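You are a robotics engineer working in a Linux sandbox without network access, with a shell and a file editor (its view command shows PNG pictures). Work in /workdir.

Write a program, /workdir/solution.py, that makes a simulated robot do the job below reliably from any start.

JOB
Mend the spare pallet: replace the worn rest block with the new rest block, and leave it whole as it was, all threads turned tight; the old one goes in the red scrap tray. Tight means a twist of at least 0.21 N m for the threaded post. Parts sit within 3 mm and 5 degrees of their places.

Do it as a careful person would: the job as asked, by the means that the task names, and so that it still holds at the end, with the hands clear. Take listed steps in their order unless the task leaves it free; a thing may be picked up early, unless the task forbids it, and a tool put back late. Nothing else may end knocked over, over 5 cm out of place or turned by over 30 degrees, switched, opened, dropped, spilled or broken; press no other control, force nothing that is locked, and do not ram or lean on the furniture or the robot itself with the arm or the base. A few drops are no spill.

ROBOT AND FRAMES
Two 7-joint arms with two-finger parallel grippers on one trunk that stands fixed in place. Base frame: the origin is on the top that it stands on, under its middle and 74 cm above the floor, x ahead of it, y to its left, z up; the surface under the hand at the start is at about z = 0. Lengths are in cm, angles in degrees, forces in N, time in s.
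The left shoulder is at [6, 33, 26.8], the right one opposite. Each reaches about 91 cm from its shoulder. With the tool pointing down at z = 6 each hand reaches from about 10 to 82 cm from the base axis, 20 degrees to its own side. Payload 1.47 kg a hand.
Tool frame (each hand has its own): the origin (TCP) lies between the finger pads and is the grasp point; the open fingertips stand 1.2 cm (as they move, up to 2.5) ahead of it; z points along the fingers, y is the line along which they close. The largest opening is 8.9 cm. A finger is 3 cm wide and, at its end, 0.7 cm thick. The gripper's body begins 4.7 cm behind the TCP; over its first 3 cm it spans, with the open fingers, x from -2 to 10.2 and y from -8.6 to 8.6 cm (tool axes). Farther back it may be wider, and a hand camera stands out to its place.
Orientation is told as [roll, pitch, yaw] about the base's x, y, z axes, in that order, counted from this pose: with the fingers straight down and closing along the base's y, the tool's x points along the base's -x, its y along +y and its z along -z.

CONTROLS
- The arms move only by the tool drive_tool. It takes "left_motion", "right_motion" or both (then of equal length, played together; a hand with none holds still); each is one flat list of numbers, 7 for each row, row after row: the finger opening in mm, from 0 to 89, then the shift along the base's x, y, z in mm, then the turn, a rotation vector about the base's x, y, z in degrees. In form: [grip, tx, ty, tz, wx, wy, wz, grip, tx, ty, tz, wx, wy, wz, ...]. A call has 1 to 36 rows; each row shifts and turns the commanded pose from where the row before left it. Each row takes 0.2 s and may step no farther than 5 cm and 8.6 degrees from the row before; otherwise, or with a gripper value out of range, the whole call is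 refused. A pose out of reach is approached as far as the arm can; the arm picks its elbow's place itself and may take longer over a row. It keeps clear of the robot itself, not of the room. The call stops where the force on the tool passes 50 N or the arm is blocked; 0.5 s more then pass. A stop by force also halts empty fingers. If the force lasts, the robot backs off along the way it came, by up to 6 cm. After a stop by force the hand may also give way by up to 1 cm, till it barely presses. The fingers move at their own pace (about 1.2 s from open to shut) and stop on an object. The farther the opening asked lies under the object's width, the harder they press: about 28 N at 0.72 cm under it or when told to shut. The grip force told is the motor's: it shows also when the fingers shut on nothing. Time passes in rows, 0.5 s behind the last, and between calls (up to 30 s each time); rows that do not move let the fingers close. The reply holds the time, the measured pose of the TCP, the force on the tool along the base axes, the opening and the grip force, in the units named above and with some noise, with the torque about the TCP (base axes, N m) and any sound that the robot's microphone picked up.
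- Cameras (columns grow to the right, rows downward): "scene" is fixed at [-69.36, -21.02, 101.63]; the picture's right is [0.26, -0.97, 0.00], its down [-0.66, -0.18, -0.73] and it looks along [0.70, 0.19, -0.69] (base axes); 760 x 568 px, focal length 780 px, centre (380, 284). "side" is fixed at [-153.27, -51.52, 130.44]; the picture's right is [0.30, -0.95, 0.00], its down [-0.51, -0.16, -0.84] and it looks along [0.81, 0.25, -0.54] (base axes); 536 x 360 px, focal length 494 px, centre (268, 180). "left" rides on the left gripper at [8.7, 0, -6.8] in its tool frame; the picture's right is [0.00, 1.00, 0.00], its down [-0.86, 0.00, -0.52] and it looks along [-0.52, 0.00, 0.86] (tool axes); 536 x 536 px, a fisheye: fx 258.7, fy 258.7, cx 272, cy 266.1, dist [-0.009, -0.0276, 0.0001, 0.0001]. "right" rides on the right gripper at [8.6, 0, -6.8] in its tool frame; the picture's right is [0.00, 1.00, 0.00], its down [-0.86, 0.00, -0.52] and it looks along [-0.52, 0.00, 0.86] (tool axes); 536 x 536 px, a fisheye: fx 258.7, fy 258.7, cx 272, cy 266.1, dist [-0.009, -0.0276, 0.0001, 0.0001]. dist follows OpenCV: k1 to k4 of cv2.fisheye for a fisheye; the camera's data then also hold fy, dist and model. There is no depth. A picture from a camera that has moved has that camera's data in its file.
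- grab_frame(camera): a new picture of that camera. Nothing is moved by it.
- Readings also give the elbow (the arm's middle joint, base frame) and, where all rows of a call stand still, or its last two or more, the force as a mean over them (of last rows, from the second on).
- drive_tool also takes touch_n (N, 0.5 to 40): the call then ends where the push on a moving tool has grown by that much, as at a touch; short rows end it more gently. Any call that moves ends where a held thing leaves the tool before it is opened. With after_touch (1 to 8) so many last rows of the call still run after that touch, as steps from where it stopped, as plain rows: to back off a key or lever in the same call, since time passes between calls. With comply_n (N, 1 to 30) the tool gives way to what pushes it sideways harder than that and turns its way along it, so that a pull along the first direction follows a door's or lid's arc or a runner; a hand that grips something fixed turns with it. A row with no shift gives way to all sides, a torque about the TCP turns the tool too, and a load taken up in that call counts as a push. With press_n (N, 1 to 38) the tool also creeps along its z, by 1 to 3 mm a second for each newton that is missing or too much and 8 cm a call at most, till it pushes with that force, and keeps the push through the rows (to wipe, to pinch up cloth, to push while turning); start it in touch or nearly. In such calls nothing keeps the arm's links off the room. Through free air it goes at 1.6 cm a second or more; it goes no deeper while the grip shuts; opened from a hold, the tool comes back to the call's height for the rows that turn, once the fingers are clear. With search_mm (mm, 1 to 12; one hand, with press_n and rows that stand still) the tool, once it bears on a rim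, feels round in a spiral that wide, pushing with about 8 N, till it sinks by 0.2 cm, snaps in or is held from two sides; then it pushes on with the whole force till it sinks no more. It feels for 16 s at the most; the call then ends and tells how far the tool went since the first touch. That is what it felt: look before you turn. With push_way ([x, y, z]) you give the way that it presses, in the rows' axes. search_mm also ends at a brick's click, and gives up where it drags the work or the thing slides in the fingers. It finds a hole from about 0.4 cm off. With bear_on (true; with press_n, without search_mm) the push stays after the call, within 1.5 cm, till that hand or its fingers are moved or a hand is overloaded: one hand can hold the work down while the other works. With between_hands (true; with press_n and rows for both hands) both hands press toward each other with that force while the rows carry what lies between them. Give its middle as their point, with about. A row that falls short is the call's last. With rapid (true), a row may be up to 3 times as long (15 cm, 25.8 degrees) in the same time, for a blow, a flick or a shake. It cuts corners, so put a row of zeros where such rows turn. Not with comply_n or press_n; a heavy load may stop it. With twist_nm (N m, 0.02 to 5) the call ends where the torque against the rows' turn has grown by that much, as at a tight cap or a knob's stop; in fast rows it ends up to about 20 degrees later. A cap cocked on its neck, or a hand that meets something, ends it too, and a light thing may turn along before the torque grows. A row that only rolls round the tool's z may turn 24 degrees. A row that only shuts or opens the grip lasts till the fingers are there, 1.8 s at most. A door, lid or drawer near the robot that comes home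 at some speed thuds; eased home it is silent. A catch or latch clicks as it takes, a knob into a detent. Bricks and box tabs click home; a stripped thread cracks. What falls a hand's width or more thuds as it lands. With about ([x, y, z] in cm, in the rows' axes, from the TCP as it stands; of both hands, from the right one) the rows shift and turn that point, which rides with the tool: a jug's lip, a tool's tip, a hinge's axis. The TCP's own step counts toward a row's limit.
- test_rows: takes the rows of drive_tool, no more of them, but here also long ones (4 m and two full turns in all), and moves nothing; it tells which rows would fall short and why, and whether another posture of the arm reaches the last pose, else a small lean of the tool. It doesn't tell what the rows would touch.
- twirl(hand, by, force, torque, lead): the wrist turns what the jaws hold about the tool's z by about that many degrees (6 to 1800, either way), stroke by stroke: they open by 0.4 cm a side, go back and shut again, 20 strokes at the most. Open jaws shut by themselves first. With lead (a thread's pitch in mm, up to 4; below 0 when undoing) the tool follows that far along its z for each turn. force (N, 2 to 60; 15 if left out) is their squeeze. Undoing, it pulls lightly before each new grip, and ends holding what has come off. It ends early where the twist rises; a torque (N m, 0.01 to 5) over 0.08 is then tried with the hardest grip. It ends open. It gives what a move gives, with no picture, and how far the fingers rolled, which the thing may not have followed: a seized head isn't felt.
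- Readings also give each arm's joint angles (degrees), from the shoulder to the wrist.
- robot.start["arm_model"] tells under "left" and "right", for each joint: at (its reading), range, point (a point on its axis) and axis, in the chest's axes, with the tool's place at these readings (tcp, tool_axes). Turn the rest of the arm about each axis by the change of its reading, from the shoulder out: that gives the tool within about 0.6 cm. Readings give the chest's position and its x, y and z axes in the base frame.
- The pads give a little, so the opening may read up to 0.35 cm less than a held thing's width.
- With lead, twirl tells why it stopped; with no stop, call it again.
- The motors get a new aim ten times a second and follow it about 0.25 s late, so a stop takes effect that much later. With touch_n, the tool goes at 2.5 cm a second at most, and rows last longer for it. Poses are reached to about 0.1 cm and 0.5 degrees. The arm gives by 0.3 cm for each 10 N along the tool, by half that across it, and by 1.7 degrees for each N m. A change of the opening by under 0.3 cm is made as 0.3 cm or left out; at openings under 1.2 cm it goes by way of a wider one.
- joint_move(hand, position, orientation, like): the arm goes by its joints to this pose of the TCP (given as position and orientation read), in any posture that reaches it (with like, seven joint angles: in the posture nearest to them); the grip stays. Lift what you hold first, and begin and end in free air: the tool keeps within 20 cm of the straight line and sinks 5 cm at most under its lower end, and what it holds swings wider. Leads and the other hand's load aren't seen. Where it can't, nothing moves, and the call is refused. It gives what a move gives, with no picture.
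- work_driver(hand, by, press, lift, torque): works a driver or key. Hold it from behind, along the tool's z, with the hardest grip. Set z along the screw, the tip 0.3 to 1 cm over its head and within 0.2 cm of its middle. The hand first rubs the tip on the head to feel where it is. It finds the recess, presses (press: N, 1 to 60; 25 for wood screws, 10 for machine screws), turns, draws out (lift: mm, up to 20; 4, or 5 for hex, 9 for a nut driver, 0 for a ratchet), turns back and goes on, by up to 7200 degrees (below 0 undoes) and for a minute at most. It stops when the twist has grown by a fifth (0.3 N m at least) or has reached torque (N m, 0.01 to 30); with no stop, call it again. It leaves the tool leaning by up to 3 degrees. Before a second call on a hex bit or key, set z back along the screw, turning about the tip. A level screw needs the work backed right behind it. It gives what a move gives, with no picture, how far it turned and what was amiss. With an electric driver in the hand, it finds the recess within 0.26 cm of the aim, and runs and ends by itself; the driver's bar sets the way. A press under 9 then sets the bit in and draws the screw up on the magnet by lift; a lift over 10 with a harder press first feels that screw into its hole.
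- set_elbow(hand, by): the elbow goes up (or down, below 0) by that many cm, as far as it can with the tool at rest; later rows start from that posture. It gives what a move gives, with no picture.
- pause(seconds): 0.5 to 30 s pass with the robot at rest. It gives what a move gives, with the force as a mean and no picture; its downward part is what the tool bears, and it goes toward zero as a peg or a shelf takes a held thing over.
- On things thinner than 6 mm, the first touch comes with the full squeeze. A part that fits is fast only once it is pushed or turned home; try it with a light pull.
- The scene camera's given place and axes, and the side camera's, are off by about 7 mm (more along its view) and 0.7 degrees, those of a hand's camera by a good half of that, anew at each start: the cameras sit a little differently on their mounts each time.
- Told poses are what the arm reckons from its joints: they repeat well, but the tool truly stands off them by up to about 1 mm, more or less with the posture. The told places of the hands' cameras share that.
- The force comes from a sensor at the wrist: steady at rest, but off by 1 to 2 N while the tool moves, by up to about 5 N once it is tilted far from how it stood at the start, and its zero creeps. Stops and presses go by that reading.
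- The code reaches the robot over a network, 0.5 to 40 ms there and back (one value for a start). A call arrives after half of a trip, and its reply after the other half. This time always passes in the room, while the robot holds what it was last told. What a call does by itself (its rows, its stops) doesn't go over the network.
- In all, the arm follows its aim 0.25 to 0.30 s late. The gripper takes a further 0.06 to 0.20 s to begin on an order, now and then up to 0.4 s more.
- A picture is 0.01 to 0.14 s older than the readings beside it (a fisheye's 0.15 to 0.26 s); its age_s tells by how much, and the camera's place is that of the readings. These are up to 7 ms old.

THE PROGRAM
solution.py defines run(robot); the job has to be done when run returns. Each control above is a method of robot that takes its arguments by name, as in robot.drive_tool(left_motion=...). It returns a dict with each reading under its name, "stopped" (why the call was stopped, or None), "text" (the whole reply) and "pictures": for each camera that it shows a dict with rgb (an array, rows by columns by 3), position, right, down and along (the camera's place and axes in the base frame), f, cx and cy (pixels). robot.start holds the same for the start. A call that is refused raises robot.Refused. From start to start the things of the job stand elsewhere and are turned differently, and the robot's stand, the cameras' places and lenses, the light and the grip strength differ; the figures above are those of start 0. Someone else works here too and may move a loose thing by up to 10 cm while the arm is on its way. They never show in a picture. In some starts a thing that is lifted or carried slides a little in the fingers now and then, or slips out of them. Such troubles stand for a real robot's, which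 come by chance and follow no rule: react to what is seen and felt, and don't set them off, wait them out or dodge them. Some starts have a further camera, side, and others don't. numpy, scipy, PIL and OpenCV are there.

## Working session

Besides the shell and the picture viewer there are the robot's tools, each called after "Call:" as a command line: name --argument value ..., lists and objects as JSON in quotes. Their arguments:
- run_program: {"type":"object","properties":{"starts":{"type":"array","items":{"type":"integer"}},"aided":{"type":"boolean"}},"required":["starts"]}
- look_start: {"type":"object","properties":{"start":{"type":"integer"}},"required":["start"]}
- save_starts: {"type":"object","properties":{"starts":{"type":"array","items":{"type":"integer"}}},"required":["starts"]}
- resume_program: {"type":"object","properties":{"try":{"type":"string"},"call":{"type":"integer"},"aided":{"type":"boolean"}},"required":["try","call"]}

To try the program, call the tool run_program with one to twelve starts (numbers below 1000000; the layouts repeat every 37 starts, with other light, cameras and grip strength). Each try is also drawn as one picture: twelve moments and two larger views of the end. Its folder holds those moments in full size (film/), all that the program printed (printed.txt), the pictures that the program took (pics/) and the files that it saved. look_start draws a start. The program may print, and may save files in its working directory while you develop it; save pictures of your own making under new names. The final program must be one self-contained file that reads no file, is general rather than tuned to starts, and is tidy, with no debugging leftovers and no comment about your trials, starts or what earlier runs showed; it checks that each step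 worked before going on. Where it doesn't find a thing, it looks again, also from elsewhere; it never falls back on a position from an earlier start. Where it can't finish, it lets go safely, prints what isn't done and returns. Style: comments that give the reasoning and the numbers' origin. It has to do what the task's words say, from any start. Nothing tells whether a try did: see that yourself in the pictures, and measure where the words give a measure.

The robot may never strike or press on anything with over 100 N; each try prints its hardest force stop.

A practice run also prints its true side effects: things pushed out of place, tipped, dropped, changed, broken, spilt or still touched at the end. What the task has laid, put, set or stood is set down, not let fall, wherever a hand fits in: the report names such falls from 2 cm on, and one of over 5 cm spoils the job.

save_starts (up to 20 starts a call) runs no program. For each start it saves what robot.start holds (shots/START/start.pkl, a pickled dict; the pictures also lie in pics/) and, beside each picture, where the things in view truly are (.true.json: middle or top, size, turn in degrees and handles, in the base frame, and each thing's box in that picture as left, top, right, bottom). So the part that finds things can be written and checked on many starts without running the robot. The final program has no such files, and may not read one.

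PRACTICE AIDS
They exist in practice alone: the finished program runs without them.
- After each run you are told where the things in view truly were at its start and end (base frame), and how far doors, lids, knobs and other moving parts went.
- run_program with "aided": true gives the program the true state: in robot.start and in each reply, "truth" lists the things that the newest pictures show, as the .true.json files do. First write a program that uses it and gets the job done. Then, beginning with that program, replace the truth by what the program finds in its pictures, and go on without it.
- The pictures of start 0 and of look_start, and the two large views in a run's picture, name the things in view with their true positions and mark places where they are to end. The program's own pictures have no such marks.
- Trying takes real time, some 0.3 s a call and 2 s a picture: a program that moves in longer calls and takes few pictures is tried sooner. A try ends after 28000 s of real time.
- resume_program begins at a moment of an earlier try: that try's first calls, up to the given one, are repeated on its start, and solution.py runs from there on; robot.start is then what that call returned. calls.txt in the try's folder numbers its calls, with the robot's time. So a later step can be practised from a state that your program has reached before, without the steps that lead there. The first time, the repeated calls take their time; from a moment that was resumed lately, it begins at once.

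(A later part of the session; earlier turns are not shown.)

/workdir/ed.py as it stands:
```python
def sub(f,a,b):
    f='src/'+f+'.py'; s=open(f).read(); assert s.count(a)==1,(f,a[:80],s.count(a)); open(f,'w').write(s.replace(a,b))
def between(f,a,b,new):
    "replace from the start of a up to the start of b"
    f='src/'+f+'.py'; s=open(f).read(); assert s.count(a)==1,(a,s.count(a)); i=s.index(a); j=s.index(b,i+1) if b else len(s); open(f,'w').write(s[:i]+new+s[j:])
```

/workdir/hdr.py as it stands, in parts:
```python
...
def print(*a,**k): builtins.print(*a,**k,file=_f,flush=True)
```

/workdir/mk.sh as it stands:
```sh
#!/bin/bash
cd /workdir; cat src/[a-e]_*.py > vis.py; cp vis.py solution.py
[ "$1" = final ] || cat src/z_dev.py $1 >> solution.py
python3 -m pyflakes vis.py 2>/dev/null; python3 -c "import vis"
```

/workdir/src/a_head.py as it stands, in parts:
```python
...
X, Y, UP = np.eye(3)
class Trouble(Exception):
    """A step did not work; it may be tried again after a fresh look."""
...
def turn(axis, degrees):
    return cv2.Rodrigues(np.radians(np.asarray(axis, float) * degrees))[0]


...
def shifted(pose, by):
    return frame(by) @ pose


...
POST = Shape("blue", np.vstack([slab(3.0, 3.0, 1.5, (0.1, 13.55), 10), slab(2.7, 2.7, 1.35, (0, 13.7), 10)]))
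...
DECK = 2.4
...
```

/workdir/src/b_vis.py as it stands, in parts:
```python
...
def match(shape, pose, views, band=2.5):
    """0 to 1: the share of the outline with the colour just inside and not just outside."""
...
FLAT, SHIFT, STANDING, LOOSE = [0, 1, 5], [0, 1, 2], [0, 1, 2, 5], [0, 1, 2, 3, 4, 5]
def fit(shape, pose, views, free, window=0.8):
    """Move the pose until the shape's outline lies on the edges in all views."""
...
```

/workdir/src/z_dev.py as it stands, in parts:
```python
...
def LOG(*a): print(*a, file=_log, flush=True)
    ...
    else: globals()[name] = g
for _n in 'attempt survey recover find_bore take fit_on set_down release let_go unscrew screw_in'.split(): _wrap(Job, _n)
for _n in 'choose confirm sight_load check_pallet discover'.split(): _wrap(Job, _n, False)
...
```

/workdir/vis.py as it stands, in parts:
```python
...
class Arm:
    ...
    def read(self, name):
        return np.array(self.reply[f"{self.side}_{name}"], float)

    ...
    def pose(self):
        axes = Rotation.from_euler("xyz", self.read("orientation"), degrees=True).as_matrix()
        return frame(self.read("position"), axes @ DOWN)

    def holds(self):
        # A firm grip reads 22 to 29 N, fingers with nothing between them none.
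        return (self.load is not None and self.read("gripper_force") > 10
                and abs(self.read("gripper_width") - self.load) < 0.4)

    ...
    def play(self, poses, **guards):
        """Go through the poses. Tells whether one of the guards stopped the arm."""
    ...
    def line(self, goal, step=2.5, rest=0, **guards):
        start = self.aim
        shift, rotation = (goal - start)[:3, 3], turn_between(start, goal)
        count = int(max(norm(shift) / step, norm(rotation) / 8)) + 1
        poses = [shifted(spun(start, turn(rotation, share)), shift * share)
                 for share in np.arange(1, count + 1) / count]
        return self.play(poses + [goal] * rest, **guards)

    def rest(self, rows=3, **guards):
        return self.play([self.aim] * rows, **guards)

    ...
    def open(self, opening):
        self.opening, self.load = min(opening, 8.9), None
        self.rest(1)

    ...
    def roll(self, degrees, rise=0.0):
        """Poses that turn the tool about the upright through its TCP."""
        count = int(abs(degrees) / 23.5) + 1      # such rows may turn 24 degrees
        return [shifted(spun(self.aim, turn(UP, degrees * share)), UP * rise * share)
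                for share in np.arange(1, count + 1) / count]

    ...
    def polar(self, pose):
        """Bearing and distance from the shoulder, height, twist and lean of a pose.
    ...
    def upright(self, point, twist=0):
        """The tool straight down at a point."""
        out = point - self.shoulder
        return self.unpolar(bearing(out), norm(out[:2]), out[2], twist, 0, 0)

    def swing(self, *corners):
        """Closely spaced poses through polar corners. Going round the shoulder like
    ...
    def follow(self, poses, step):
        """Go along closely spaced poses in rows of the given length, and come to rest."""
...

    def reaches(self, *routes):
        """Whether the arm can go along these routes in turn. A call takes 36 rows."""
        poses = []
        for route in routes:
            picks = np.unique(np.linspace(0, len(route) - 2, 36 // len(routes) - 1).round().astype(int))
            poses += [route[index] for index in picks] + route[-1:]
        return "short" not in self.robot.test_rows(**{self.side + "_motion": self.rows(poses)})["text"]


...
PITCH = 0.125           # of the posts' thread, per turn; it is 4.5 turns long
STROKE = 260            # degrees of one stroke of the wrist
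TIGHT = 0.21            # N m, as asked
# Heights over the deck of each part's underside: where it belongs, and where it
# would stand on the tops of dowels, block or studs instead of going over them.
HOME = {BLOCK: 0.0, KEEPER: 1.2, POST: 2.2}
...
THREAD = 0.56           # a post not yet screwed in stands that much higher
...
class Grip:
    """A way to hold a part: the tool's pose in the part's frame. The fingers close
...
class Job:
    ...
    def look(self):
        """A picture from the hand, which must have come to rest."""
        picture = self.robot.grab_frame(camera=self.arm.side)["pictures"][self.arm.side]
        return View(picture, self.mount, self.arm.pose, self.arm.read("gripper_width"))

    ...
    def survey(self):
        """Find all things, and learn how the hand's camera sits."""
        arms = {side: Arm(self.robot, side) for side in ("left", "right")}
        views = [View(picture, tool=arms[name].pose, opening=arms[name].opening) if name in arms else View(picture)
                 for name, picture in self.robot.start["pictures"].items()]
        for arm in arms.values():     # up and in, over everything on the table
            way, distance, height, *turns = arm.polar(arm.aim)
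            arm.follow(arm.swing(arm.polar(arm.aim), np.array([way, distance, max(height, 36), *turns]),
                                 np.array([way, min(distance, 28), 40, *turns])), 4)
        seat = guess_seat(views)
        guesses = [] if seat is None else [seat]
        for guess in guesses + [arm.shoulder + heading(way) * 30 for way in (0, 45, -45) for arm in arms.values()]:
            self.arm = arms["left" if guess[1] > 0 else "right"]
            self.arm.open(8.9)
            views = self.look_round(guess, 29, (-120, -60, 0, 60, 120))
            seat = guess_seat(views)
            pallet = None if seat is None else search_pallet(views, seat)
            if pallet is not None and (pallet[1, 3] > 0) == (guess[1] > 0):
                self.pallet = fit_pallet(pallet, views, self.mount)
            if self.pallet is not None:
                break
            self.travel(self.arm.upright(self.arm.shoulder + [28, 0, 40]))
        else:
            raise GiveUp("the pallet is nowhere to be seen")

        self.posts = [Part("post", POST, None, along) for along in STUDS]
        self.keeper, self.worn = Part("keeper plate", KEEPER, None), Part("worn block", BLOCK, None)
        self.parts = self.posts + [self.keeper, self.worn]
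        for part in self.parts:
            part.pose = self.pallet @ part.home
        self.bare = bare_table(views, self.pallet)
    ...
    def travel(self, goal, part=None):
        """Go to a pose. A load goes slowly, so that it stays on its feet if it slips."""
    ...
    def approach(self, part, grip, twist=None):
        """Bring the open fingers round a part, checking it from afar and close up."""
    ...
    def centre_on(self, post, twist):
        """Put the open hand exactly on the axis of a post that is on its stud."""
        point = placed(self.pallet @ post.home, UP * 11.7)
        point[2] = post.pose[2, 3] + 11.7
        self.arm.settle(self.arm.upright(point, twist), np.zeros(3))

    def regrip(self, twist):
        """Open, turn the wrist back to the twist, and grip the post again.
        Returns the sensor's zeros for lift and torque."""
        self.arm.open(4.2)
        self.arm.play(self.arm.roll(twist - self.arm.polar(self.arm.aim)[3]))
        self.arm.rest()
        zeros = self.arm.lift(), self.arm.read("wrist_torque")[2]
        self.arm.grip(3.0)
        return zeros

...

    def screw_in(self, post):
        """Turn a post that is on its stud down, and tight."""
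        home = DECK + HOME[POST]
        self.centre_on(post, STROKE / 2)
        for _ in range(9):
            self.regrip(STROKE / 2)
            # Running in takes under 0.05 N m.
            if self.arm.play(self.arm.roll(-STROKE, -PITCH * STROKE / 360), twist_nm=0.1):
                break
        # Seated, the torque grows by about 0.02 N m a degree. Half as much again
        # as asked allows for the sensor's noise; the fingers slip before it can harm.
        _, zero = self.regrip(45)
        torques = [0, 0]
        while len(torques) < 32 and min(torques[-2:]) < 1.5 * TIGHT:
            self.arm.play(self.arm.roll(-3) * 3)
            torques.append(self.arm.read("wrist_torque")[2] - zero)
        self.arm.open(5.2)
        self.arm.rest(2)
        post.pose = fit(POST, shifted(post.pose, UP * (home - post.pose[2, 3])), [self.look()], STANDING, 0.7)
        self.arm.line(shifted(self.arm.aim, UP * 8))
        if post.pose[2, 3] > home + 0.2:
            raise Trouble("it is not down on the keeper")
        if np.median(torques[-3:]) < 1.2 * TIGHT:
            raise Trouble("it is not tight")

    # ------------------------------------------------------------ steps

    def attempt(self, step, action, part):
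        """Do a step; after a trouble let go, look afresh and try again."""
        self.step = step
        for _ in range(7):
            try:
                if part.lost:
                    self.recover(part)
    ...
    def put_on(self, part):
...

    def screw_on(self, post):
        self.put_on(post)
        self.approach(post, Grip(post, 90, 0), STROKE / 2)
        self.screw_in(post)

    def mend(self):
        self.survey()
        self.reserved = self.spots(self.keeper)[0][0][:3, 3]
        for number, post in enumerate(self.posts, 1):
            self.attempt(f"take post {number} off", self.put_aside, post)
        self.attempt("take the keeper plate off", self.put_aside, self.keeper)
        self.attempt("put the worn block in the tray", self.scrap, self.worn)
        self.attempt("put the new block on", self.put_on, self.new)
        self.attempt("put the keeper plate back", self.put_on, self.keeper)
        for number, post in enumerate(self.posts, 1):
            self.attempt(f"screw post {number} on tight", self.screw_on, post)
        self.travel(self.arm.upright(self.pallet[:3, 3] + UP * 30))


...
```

View /workdir/runs/018_start5/film.png

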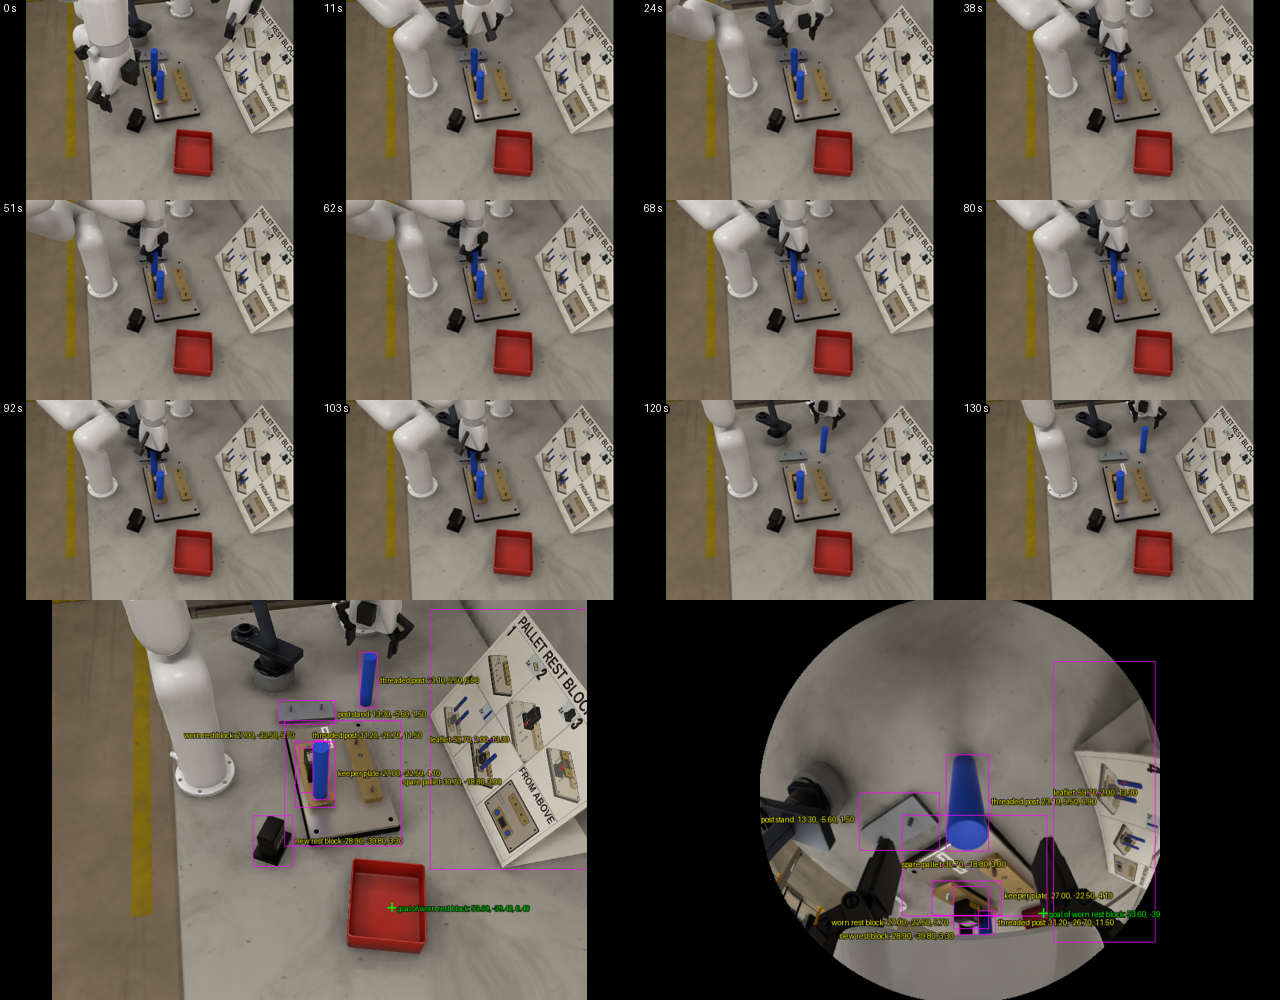

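```bash
cd /workdir && awk '/attempt screw post 1/,/attempt screw post 2/' runs/018_start2/log.txt | grep -v test_rows | awk '/^  #28[0-9]/{p=1} p' | sed -e 's/ q \[[^]]*\]//; s/, / /g; s/  */ /g' | awk '/^ #/ && $3=="n3" {printf "%s:%s(%s) ", $9, $15, $6; next} /^ #.* n1 /{next} {print substr($0,1,130)}' | cut -c1-1000; awk '/attempt screw post 2/,0' runs/018_start2/log.txt | grep -v test_rows | sed -e 's/ q \[[^]]*\]//; s/, / /g; s/  */ /g' | cut -c1-140 | sed -n '14,70p'
```

```text
 #280 t447.4 n12 twist_nm=0.1 [31.25 26.74 16.19] [0.1 0.4 -156.0] F [-0.4 -0.2 -0.1] T -0.04 w 2.97 24.4 STOP row 5 (left hand): 
-148.7]:0.0(16.19]) -148.7]:0.0(16.2]) -151.8]:0.01(16.19]) -154.7]:0.04(16.19]) -157.7]:0.03(16.19]) -160.6]:0.02(16.19]) -163.7]:0.01(16.19]) -166.6]:0.02(16.19]) -169.7]:0.03(16.19]) -172.6]:0.03(16.19]) -175.7]:0.03(16.18]) -178.7]:0.03(16.18]) 178.3]:0.03(16.18]) 175.4]:0.02(16.18]) 172.5]:0.04(16.18]) 169.3]:0.02(16.18]) 166.4]:0.0(16.18]) 163.2]:0.04(16.18]) 160.6]:0.01(16.18]) 157.2]:0.01(16.17]) 154.3]:0.0(16.17]) 151.2]:0.03(16.17]) 148.3]:0.03(16.17]) 145.4]:0.03(16.17]) 142.5]:0.02(16.17]) 139.4]:0.01(16.17]) 136.5]:0.03(16.17]) 133.3]:-0.01(16.15]) 130.4]:0.02(16.15]) 127.1]:0.03(16.15]) 124.4]:0.04(16.15]) 121.2]:0.03(16.15])  #316 t488.7 n2 [31.27 26.74 16.14] [0.1 0.5 121.2] F [-0.74 -0.45 -0.17] T 0.0 w 5.15 0.1 
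 #317 picture
 #318 t490.1 n4 [31.2 26.74 24.23] [0.1 0.6 121.1] F [-0.7 -0.3 0.1] T -0.01 w 5.15 0.0 
!! screw_in it is not tight
> let_go
< let_go = None 
 #322 t498.0 n24 [31.02 26.55 23.31] [0.0 0.0 -64.1] F [-0.37 -0.44 -0.37] T 0.0 w 5.15 0.1 
 #323 picture
< fit_pallet = [26.82 22.41 2.4 ]y-135.1t0.0 
< check_pallet = None pallet [26.84 22.43 2.4 ]y-134.9t0.0 
< confirm <post [31.05 26.69 4.61]y165.2t0.0> = 0.07 
 #325 t502.0 n13 touch_n=5 [31.05 26.57 16.38] [-0.1 0.0 -64.1] F [-0.6 0.01 -0.47] T 0.0 w 5.15 0.0 
 #326 picture
< confirm <post [31.03 26.75 4.61]y165.2t0.0> = 0.07 
> screw_in <post [31.03 26.75 4.61]y165.2t0.0>
-64.1]:0.0(16.34])  #329 t505.5 n5 [31.08 26.7 16.3] [-0.1 0.0 -64.1] F [-0.8 0.0 -0.2] T 0.0 w 5.15 0.1 
-63.6]:0.0(16.3]) -63.6]:-0.01(16.34])  #334 t511.1 n12 twist_nm=0.1 [31.18 26.76 16.33] [0.1 -0.1 -79.2] F [2.0 0.1 -0.3] T 0.04 w 2.92 24.8 STOP row 3 (left hand): the
-149.0]:0.01(16.37]) -148.6]:0.0(16.36]) -148.6]:0.0(16.36]) -151.7]:0.06(16.36]) -154.5]:0.05(16.36]) -157.7]:0.06(16.36]) -160.7]:0.05(16.36]) -163.7]:0.08(16.35]) -166.4]:0.11(16.35]) -169.4]:0.19(16.35]) -172.3]:0.14(16.35]) -175.3]:0.19(16.35]) -178.6]:0.16(16.35]) 178.7]:0.19(16.35]) 175.6]:0.19(16.35]) 172.6]:0.17(16.35]) 169.4]:0.17(16.35]) 166.5]:0.11(16.34]) 163.7]:0.13(16.34]) 160.6]:0.15(16.34]) 157.6]:0.24(16.34]) 154.8]:0.25(16.34]) 151.6]:0.29(16.34]) 148.9]:0.3(16.34]) 146.0]:0.28(16.34]) 142.8]:0.28(16.34]) 139.7]:0.29(16.34]) 136.7]:0.27(16.33]) 133.8]:0.23(16.33]) 130.6]:0.18(16.33]) 127.5]:0.14(16.33]) 124.8]:0.18(16.33]) 121.9]:0.26(16.33])  #370 t552.8 n2 [31.2 26.71 16.32] [0.2 0.2 121.4] F [-0.59 0.01 -0.46] T 0.0 w 5.15 0.1 
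 #371 picture
 #372 t554.2 n4 [31.21 26.76 24.36] [0.2 0.2 121.4] F [-1.0 0.1 -0.5] T 0.0 w 5.15 0.1 
!! screw_in it is not tight
> let_go
< let_go = None 
 #376 t562.3 n24 [31.13 26.69 23.35] [0.0 -0.1 -64.1] F [-1.04 -0.04 -0.17] T 0.01 w 5.15 0.1 
 #377 picture
< fit_pallet = [26.79 22.45 2.4 ]y-135.0t0.0 
< check_pallet = None pallet [26.84 22.43 2.4 ]y-134.9t0.0 
< confirm <post [31.03 26.73 4.55]y165.2t0.0> = 0.12 
 #379 t566.3 n13 touch_n=5 [31.11 26.78 16.37] [0.0 -0.1 -64.1] F [-0.67 -0.37 -0.2] T 0.01 w 5.15 0.0 
 #380 picture
< confirm <post [31.06 26.71 4.55]y165.2t0.0> = 0.03 
> screw_in <post [31.06 26.71 4.55]y165.2t0.0>
-64.1]:0.0(16.36])  #383 t569.9 n5 [31.06 26.7 16.23] [0.0 -0.1 -64.1] F [-0.8 -0.2 -0.2] T 0.01 w 5.15 0.1 
-64.1]:0.01(16.31]) -64.1]:0.0(16.34])  #388 t575.2 n12 twist_nm=0.1 [31.2 26.78 16.34] [0.1 0.0 -64.6] F [-3.0 0.8 1.7] T -0.15 w 2.97 25.7 STOP row 2 (left hand): the 
 #390 t577.7 n4 [31.23 26.77 16.38] [0.3 -0.1 -149.0] F [-0.9 -0.2 -0.5] T 0.0 w 4.16 0.2 
-148.7]:0.0(16.38]) -148.7]:0.01(16.39]) -151.6]:0.18(16.38]) -154.5]:0.23(16.38]) -157.3]:0.25(16.38]) -160.3]:0.25(16.38]) -163.4]:0.26(16.38]) -166.5]:0.24(16.38]) -169.3]:0.24(16.38]) -172.5]:0.19(16.37]) -175.6]:0.16(16.37]) -178.7]:0.12(16.37]) 178.4]:0.13(16.37]) 175.4]:0.22(16.37]) 172.6]:0.32(16.37]) 169.7]:0.33(16.37])  #408 t598.7 n2 [31.25 26.74 16.36] [0.3 -0.1 169.2] F [-1.02 -0.46 -0.09] T 0.0 w 5.15 0.1 
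 #409 picture
 #410 t600.2 n4 [31.17 26.78 24.33] [0.3 0.0 169.2] F [-0.6 -0.7 -0.1] T 0.0 w 5.15 0.1 
< screw_in <post [31.09 26.63 4.54]y165.2t0.0> = None 
< attempt <post [31.09 26.63 4.54]y165.2t0.0> = None cpu2.6
> attempt screw post 2 on tight <post [32.66 -2.78 0. ]y120.3t0.0>
< take <post [32.59 -2.75 0. ]y120.3t0.0 hand [-0.04 -0.03 11.77]y179.7t179.8> = None 
> fit_on <post [32.59 -2.75 0. ]y120.3t0.0 hand [-0.04 -0.03 11.77]y179.7t179.8> [22.6 18.18 4.6 ]y135.1t0.0
 #423 t616.1 n21 [22.62 18.13 19.3] [0.4 -0.2 134.7] F [-0.41 -0.55 -1.67] T 0.01 w 2.92 24.9 
 #424 picture
< sight_load <post [32.59 -2.75 0. ]y120.3t0.0 hand [-0.1 0.11 11.86]y179.7t179.7> = view 
< fit_pallet = [26.77 22.4 2.4 ]y-134.9t0.0 
< check_pallet = None pallet [26.84 22.43 2.4 ]y-134.9t0.0 
 #425 t617.0 n1 [22.76 18.19 19.17] [0.4 -0.3 134.7] F [-0.9 -0.6 -1.2] T 0.01 w 2.92 25.1 
 #426 t618.1 n3 [22.78 18.17 18.41] [0.4 -0.2 134.7] F [-0.8 -0.4 -1.3] T 0.0 w 2.92 25.0 
 #427 t619.6 n5 [22.83 18.15 18.39] [-0.1 -0.3 134.7] F [-0.7 -0.2 -1.1] T 0.0 w 2.92 25.1 
 #428 t621.2 n5 [22.79 18.21 18.3] [0.4 -0.3 135.1] F [-0.8 -0.4 -1.4] T 0.01 w 2.92 24.7 
 #429 t622.8 n7 touch_n=5 [22.78 18.18 17.41] [0.4 -0.3 135.1] F [-1.0 0.1 0.2] T -0.01 w 2.92 25.0 STOP row 6 (left hand): the force on the
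> release <post [32.59 -2.75 0. ]y120.3t0.0 hand [-0.1 0.11 11.86]y179.7t179.7> 5.16
 #430 t624.0 n1 [22.78 18.18 17.4] [0.4 -0.3 135.1] F [-0.8 -0.04 -0.16] T 0.01 w 4.37 0.0 
 #431 t626.3 n9 [22.88 18.15 26.44] [0.4 -0.3 135.1] F [-0.61 -0.23 0.14] T 0.0 w 4.37 0.1 
 #432 picture
!! confirm it is not where it was
!! release it is not where it was
!! fit_on it is not where it was
> let_go
 #433 t627.8 n1 [22.89 18.15 26.44] [0.4 -0.3 135.1] F [-0.52 -0.46 0.01] T 0.01 w 7.36 0.2 
< let_go = None 
> recover <post [22.53 18.16 5.16]y135.4t0.0 LOST>
 #435 t631.6 n16 [22.55 18.19 24.01] [-0.1 0.2 28.1] F [-0.85 -0.36 -0.11] T 0.0 w 7.36 0.0 
 #436 picture
 #438 t635.4 n16 [22.56 18.16 23.97] [-0.2 -0.1 138.0] F [-0.67 -0.48 -0.24] T 0.01 w 7.36 0.2 
 #439 picture
 #441 t639.3 n16 [22.52 18.16 24.0] [0.0 0.1 -111.9] F [-0.7 -0.41 -0.11] T 0.0 w 7.36 0.1 
 #442 picture
< fit_pallet = [26.79 22.41 2.4 ]y-135.0t0.0 
< check_pallet = None pallet [26.84 22.43 2.4 ]y-134.9t0.0 
< search = [22.55 18.18 5.44]y-0.2t5.1 
< recover <post [22.55 18.18 5.44]y-0.2t5.1> = None 
 #443 t640.9 n1 [22.52 18.16 23.98] [-0.1 0.1 -111.9] F [-0.65 -0.43 0.03] T 0.0 w 5.15 0.1 
 #445 t642.5 n5 [23.33 18.92 24.14] [-0.1 0.1 -89.4] F [-0.62 -0.46 -0.4] T 0.0 w 5.15 0.0 
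 #446 picture
< fit_pallet = [26.78 22.41 2.4 ]y-135.0t0.0 
< check_pallet = None pallet [26.84 22.43 2.4 ]y-134.9t0.0 
< confirm <post [22.56 18.16 5.44]y-0.2t5.1> = 0.02 
 #447 t643.4 n1 [23.3 18.91 22.1] [-0.1 0.2 -89.4] F [-1.1 -0.5 0.2] T 0.0 w 5.15 0.1 
 #448 t646.5 n13 touch_n=5 [23.31 18.9 17.16] [-0.1 0.1 -89.4] F [-0.53 -0.35 -0.15] T 0.0 w 5.15 0.0 
 #449 picture
< confirm <post [22.58 18.14 5.44]y-0.2t5.1> = 0.03 
> screw_in <post [22.58 18.14 5.44]y-0.2t5.1>
 #450 t647.3 n1 [22.59 18.22 17.95] [-0.1 0.2 -91.9] F [-0.6 -0.3 -0.2] T 0.0 w 5.15 0.1 
 #451 t648.5 n3 [22.6 18.2 17.2] [-0.2 0.2 -91.9] F [-0.5 -0.5 -0.2] T 0.0 w 5.15 0.1 
 #452 t649.6 n1 [22.61 18.2 17.2] [-0.2 0.2 -91.9] F [-0.38 -0.52 -0.23] T 0.0 w 4.16 0.4 
 #453 t650.4 n1 [22.61 18.2 17.2] [-0.2 0.2 -91.9] F [-0.32 -0.51 -0.19] T 0.0 w 4.16 0.1 
 #454 t651.5 n3 [22.61 18.2 17.2] [-0.2 0.2 -91.9] F [-0.3 -0.49 -0.18] T 0.0 w 4.16 0.0 
 #455 t653.3 n3 [22.61 18.2 17.21] [-0.2 0.2 -91.9] F [-0.29 -0.49 0.1] T 0.0 w 2.97 25.5 
 #456 t657.0 n12 twist_nm=0.1 [22.74 18.14 17.32] [-0.3 0.1 7.7] F [0.2 -0.1 6.2] T 0.01 w 2.92 24.8 
 #457 t658.6 n1 [22.72 18.15 17.31] [-0.3 0.0 7.5] F [-0.61 -0.78 0.04] T 0.0 w 4.16 0.1 
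 #458 t661.5 n12 [22.62 18.17 17.1] [-0.1 0.2 -91.5] F [-0.6 -0.2 -0.3] T 0.0 w 4.16 0.0 
 #459 t662.7 n3 [22.62 18.2 17.09] [-0.2 0.2 -91.8] F [-0.72 -0.3 -0.31] T 0.0 w 4.16 0.1 
 #460 t664.2 n3 [22.62 18.2 17.09] [-0.2 0.2 -91.8] F [-0.73 -0.3 -0.31] T 0.01 w 1.96 0.2 
!! screw_in the fingers did not close on it
> let_go
```

View /workdir/runs/018_start2/film.png

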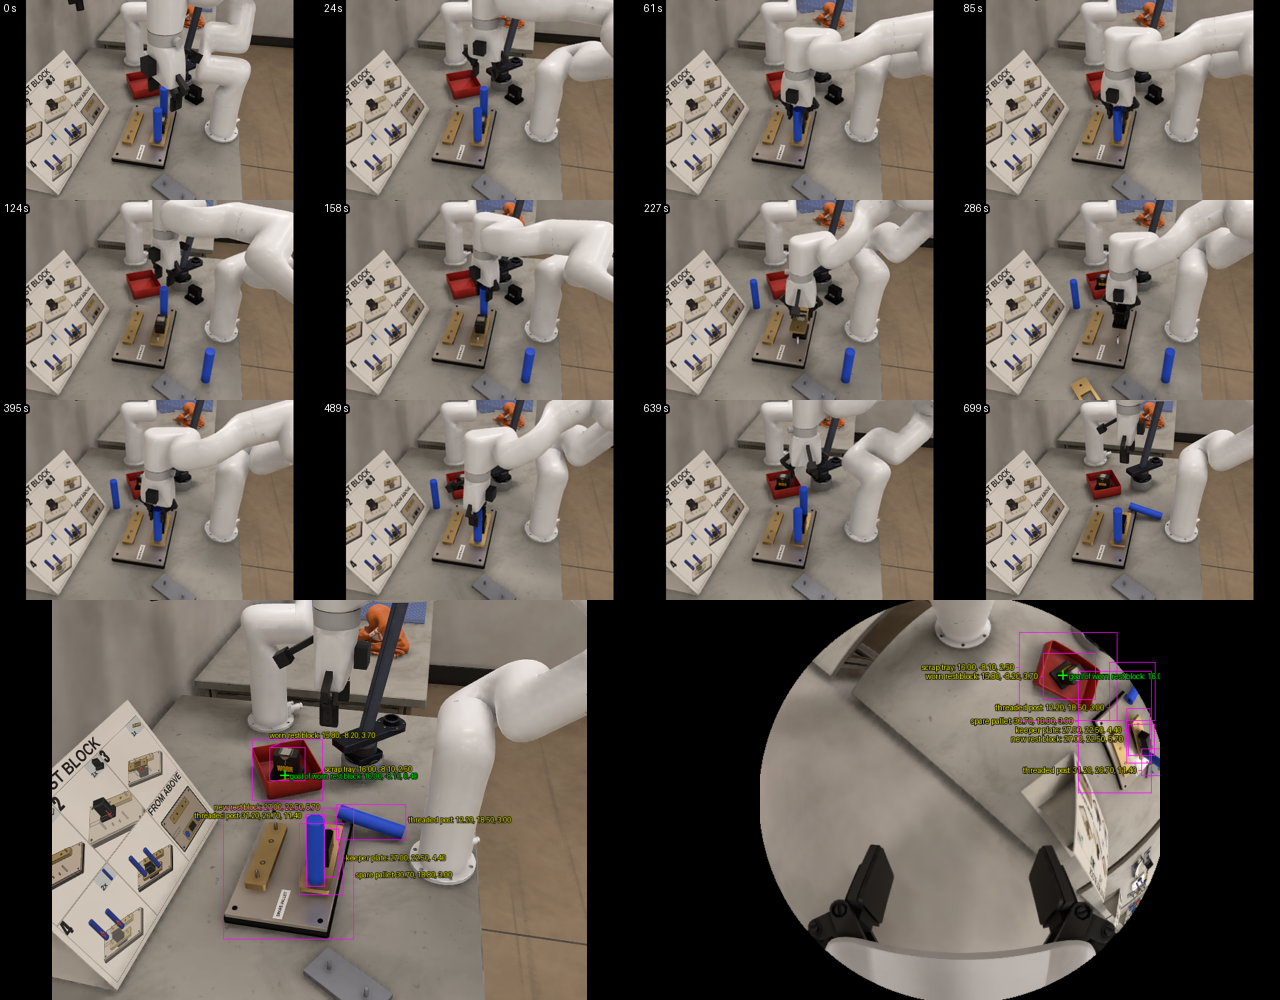

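```bash
cd /workdir && python3 - <<'E'
from ed import *
between('e_job','    def screw_in(self','    # ------------------------------------------------------------ steps','''    def run_in(self, post):
        """Put a post on its stud, and turn it in to just short of the keeper plate.
        One post alone would tip the plate over the block's flange, and its far end
        would then keep the other post off its thread."""
        self.put_on(post)
        self.approach(post, Grip(post, 90, 0), STROKE / 2)
        self.centre_on(post, STROKE / 2)
        for _ in range(int((post.pose[2, 3] - DECK - HOME[POST] - 0.08) / PITCH * 360 / STROKE)):
            self.regrip(STROKE / 2)
            if self.stroke_in():
                break
        if self.leave(post) > THREAD / 2:
            raise Trouble("its thread has not caught")

    def stroke_in(self):
        """Tells whether the post bears on something: running in takes under 0.05 N m."""
        return self.arm.play(self.arm.roll(-STROKE, -PITCH * STROKE / 360), twist_nm=0.1)

    def leave(self, post):
        """Let go of a post, and see how far it stands over its home."""
        self.arm.open(5.2)
        self.arm.rest(2)
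        post.pose = fit(POST, shifted(self.pallet @ post.home, UP * 0.2), [self.look()], STANDING, 0.7)
        self.arm.line(shifted(self.arm.aim, UP * 8))
        return post.pose[2, 3] - DECK - HOME[POST]

    def tighten(self, post):
        """Turn a post until it holds. Tells how far the hand had to turn."""
        self.approach(post, Grip(post, 90, 0), 60)
        self.centre_on(post, 60)
        turned = 0
        for _ in range(6):
            # Seated, the torque grows by about 0.02 N m a degree. Half as much again
            # as asked allows for the sensor's noise; the fingers slip before it can harm.
            _, zero = self.regrip(60)
            torques = [0, 0]
            while len(torques) < 36 and min(torques[-2:]) < 1.5 * TIGHT and (len(torques) < 5 or max(torques) > 0.07):
                self.arm.play(self.arm.roll(-3) * 3)
                torques.append(self.arm.read("wrist_torque")[2] - zero)
                turned += 3
                self.probe(torques)
            if np.sort(torques)[-2] > 1.25 * TIGHT:
                break
            self.regrip(STROKE / 2)
            self.stroke_in()
            turned += STROKE / 2 - self.arm.polar(self.arm.aim)[3]
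        else:
            raise Trouble("it does not get tight")
        if self.leave(post) > 0.25:
            raise Trouble("it is not down on the keeper plate")
        return turned

    def probe(self, torques):
        pass

''')
between('e_job','    def screw_on(self','    def mend(','')
sub('e_job','''            self.attempt(f"screw post {number} on tight", self.screw_on, post)
''','''            self.attempt(f"screw post {number} on", self.run_in, post)
        # Tightening one post can ease the other, so they take turns until one
        # holds at once: within the 25 degrees that pads and wrist give.
        for visit in range(8):
            turned = self.attempt("turn the posts tight", self.tighten, self.posts[(visit + 1) % 2])
            if visit >= 2 and turned < 25:
                break
''')
sub('e_job','''        for arm in arms.values():     # up and in, over everything on the table
            way, distance, height, *turns = arm.polar(arm.aim)
            arm.follow(arm.swing(arm.polar(arm.aim), np.array([way, distance, max(height, 36), *turns]),
                                 np.array([way, min(distance, 28), 40, *turns])), 4)
''','''        for arm in arms.values():
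            arm.park()
''')
sub('e_job','''            self.travel(self.arm.upright(self.arm.shoulder + [28, 0, 40]))
''','''            self.arm.park()
''')
sub('d_arm','''    def reaches(self''','''    def park(self):
        """Up, in and to its own side: over everything, and out of the other arm's way."""
        now = self.polar(self.aim)
        self.follow(self.swing(now, np.r_[now[:2], max(now[2], 36), now[3:]],
                               np.r_[np.sign(self.shoulder[1]) * 25, 26, 40, now[3:]]), 4)

    def reaches(self''')
sub('z_dev',"unscrew screw_in'","unscrew run_in tighten'")
E
cat > x_probe.py <<'E'
def _probe(self, torques):
    r = self.robot.r.grab_frame(camera=self.arm.side); self.robot.n += 1
    LOG('PROBE', f'{torques[-1]:.2f}', [(t['yaw'], t['foot_top_z'][0]) for t in r['truth'] if t['name'] in ('threaded post', 'keeper plate')])
Job.probe = _probe
E
./mk.sh x_probe.py && echo ok
```

```text
ok
```

Call:
run_program --starts '[2,5]' --aided true

```text
start 2: the program ran to its end; ended at 794 s after 591 calls; force stops 0; side effects: none; picture: runs/019_start2/film.png
truly, at the start (base frame, cm): new rest block middle [1.7, 11.8, 3.3], turned 100.0 degrees; keeper plate middle [27.0, 22.5, 4.1], turned -135.0 degrees; threaded post middle [31.3, 26.7, 11.5], turned -135.0 degrees; threaded post middle [22.8, 18.2, 11.5], turned -135.0 degrees; worn rest block middle [27.0, 22.5, 5.7], turned -135.0 degrees; red scrap tray top [16.0, -8.1, 0.4], turned -106.0 degrees; post stand middle [37.3, 44.5, 1.5], turned -166.0 degrees; spare pallet middle [30.7, 18.8, 3.0], turned -135.0 degrees
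truly, at the end (base frame, cm): new rest block middle [26.9, 22.5, 5.7], turned -135.0 degrees; keeper plate middle [26.9, 22.6, 4.1], turned -135.0 degrees; threaded post middle [31.2, 26.7, 11.5], turned 148.0 degrees; threaded post middle [22.7, 18.2, 11.4], turned 18.0 degrees; worn rest block middle [15.8, -8.2, 3.7], turned 134.0 degrees; red scrap tray top [16.0, -8.1, 0.4], turned -106.0 degrees; spare pallet middle [30.7, 18.8, 3.0], turned -135.0 degrees; post stand middle [37.3, 44.5, 1.5], turned -166.0 degrees; leaflet middle [58.0, 4.4, 13.3], turned -137.0 degrees; scrap tray middle [16.0, -8.1, 2.5], turned -106.0 degrees
The pallet is mended.

start 5: the program ran to its end; ended at 701 s after 552 calls; force stops 0; side effects: none; picture: runs/019_start5/film.png
truly, at the start (base frame, cm): new rest block middle [28.9, -39.8, 3.3], turned -77.0 degrees; keeper plate middle [27.0, -22.5, 4.1], turned -45.0 degrees; threaded post middle [22.8, -18.2, 11.5], turned -45.0 degrees; threaded post middle [31.3, -26.7, 11.5], turned -45.0 degrees; worn rest block middle [27.0, -22.5, 5.7], turned -45.0 degrees; red scrap tray top [53.6, -39.4, 0.4], turned -62.0 degrees; leaflet middle [59.7, 2.0, 13.3], turned -45.0 degrees; spare pallet middle [30.7, -18.8, 3.0], turned -45.0 degrees; scrap tray middle [53.6, -39.4, 2.5], turned -62.0 degrees; post stand middle [13.3, -5.6, 1.5], turned -51.0 degrees
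truly, at the end (base frame, cm): new rest block middle [27.0, -22.5, 5.7], turned -45.0 degrees; keeper plate middle [27.1, -22.5, 4.1], turned -45.0 degrees; threaded post middle [22.7, -18.3, 11.5], turned -159.0 degrees; threaded post middle [31.2, -26.8, 11.4], turned 76.0 degrees; worn rest block middle [53.4, -39.5, 3.7], turned -33.0 degrees; red scrap tray top [53.6, -39.4, 0.4], turned -62.0 degrees; spare pallet middle [30.7, -18.8, 3.0], turned -45.0 degrees; post stand middle [13.3, -5.6, 1.5], turned -51.0 degrees; scrap tray middle [53.6, -39.4, 2.5], turned -62.0 degrees
The pallet is mended.
```

```bash
cd /workdir; cat > tq.py <<'E'
import sys,re
for d in sys.argv[1:]:
    print(d); out=[]; on=False
    for l in open(f'runs/{d}/log.txt'):
        if l.startswith('> tighten'): on=True; out=[]; last=None
        if l.startswith(('< run_in',)): print(l[:60].strip())
        if on and l.startswith('PROBE'):
            m=re.match(r'PROBE (\S+) (.*)',l); v=eval(m.group(2)); y=[int(a[0]) for a in v]
            out.append(m.group(1)[-4:].lstrip('0')+('' if y==last else str(y).replace(' ',''))); last=y
        if on and 'twist_nm' in l: out.append('STROKE'+('-stop' if 'STOP' in l else ''))
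        if l.startswith(('< tighten','!! tighten')): print(' '.join(out),'|',l[10:70].strip()); on=False
E
python3 tq.py 019_start2 019_start5
```

```text
019_start2
< run_in <post [30.98 26.68  4.72]y-134.9t0.0> = None  cpu1.
< run_in <post [22.52 18.23  4.7 ]y-134.9t0.0> = None  cpu1.
.03[-135,67,32] .04[-135,67,29] .03[-135,67,26] STROKE .02[-135,67,123] .00[-135,67,120] .02[-135,67,117] STROKE-stop .36[-135,67,20] .22[-135,67,19] .40 .44[-135,67,17] | <post [22.37 18.09  4.52]y-134.9t0.0> = 384.11
.03[-135,64,17] .03[-135,61,17] .02[-135,58,17] STROKE-stop .05[-135,-21,17] .05[-135,-24,17] .05[-135,-27,17] STROKE-stop .06[-135,-37,17] .04[-135,-40,17] .07[-135,-43,17] STROKE-stop .10[-135,-80,17] .06[-135,-83,17] .08[-135,-86,17] .07[-135,-89,17] .06[-135,-92,17] .01[-135,-95,17] .02[-135,-98,17] .09[-135,-101,17] .07[-135,-104,17] .08[-135,-107,17] .08[-135,-110,17] .09[-135,-113,17] .00[-135,-116,17] .01[-135,-119,17] .07[-135,-122,17] .06[-135,-125,17] .08[-135,-128,17] .07[-135,-131,17] .08[-135,-134,18] .09[-135,-137,18] .12[-135,-140,18] .10[-135,-143,18] .08[-135,-146,18] .08[-135,-149,18] .09[-135,-152,18] .08[-135,-155,18] .08[-135,-158,18] .08[-135,-161,18] .14[-135,-164,18] .16[-135,-167,18] .13[-135,-170,18] .15[-135,-173,18] .19[-135,-176,18] .21[-135,-179,18] STROKE-stop .19[-135,177,18] .21[-135,174,18] .21[-135,171,18] .21[-135,168,18] .23[-135,165,18] .25[-135,162,18] .19[-135,159,18] .22[-135,156,18] .27[-135,153,18] .28[-135,150,18] .49[-135,148,18] .48 | <post [31.05 26.63  4.63]y-134.9t0.0> = 283.05  cpu1.7
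.43[-135,148,18] .31 .36 .48 | <post [22.36 18.09  4.49]y-134.9t0.0> = 12
019_start5
< run_in <post [ 22.68 -18.31   4.74]y-45.0t0.0> = None  cpu
< run_in <post [ 31.17 -26.76   4.7 ]y-45.0t0.0> = None  cpu
.00[-45,124,93] .01[-45,124,90] .01[-45,124,87] STROKE .02[-45,124,-176] .02[-45,124,-179] .03[-45,124,178] STROKE-stop .18[-45,124,86] .21[-45,124,83] .28[-45,124,80] .36[-45,124,77] .42[-45,124,76] | <post [ 31.2  -26.83   4.6 ]y-45.0t0.0> = 382.44
.08[-45,121,76] .05[-45,118,76] .06[-45,115,76] .06[-45,112,76] .04[-45,109,76] .04[-45,106,76] .02[-45,103,76] .03[-45,100,76] .04[-45,97,76] .04[-45,94,76] .04[-45,92,76] .02[-45,88,76] .09[-45,85,76] .05[-45,82,76] .04[-45,80,76] .09[-45,77,76] .06[-45,73,76] .05[-45,71,76] .06[-45,68,76] .05[-45,65,76] .05[-45,62,76] .04[-45,59,76] .06[-45,56,76] .06[-45,53,76] .06[-45,50,76] .05[-45,47,76] .08[-45,44,76] .04[-45,41,76] .06[-45,38,76] .04[-45,35,76] .09[-45,32,76] .07[-45,29,76] .01[-45,26,76] .05[-45,23,76] STROKE-stop .14[-45,-102,76] .08[-45,-106,76] .16[-45,-109,76] .07[-45,-112,76] .03[-45,-115,76] .18[-45,-117,76] .08[-45,-120,76] .02[-45,-123,76] .24[-45,-126,76] .27[-45,-129,76] .28[-45,-132,76] .17[-45,-135,76] .12[-45,-138,76] .27[-45,-141,76] .24[-45,-144,76] .24[-45,-147,76] .16[-45,-150,76] .29[-45,-152,76] .35[-45,-156,76] .38[-45,-159,76] | <post [ 22.76 -18.3    4.66]y-45.0t0.0> = 284.56  cpu1.5
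.42[-45,-159,76] .31 .42 .45 | <post [ 31.17 -26.9    4.57]y-45.0t0.0> = 12
```

```bash
cd /workdir && grep -il crack runs/019*/log.txt; python3 - <<'E'
from ed import *
sub('e_job',' - DECK - HOME[POST] - 0.08) / PITCH',' - DECK - HOME[POST]) / PITCH')
between('e_job','    def tighten(self','    # ------------------------------------------------------------ steps','''    def creep(self):
        """Turn on in steps of 3 degrees, for as long as the post bears but does not
        hold firmly. Tells the torque that it bore at the end, and the turn."""
        _, zero = self.regrip(60)
        torques = []
        while len(torques) < 40:
            self.arm.play(self.arm.roll(-3) * 3)
            torques.append(self.arm.read("wrist_torque")[2] - zero)
            # One reading can be 0.1 N m off, so a firm stop has to show twice. The
            # fingers slip at 0.35 to 0.55 N m, well before the thread could strip.
            if len(torques) >= 3 and min(torques[-2:]) > FIRM:
                return min(torques[-2:]), 3 * len(torques)
            if len(torques) >= 4 and np.median(torques[-4:]) < 0.07 or np.median([0] * 10 + torques[-20:]) > 1.4 * TIGHT:
                break
        return np.median(torques[-10:]), 3 * len(torques)

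    def tighten(self, post):
        """Turn a post until it holds. Tells how far the hand had to turn."""
        self.approach(post, Grip(post, 90, 0), 60)
        self.centre_on(post, 60)
        turned = 0
        for _ in range(6):
            torque, degrees = self.creep()
            turned += degrees
            if torque > 1.25 * TIGHT:
                break
            self.regrip(STROKE / 2)
            self.stroke_in()
            turned += STROKE / 2 - self.arm.polar(self.arm.aim)[3]
        if self.leave(post) > 0.25:
            raise Trouble("it is not down on the keeper plate")
        if torque < 1.1 * TIGHT:
            raise Trouble("it does not get tight")
        return turned

''')
sub('e_job','''TIGHT = 0.21            # N m, as asked
''','''TIGHT = 0.21            # N m, as asked
FIRM = 0.38             # N m, what is aimed for, to have a margin
''')
sub('e_job','''        self.arm.play(self.arm.roll(twist - self.arm.polar(self.arm.aim)[3]))
        self.arm.rest()
''','''        poses = self.arm.roll(twist - self.arm.polar(self.arm.aim)[3])
        self.arm.play(poses + poses[-1:] * 3)
''')
sub('z_dev',"unscrew run_in tighten'","unscrew run_in tighten creep'")
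E
./mk.sh
```

```text
(no output)
```

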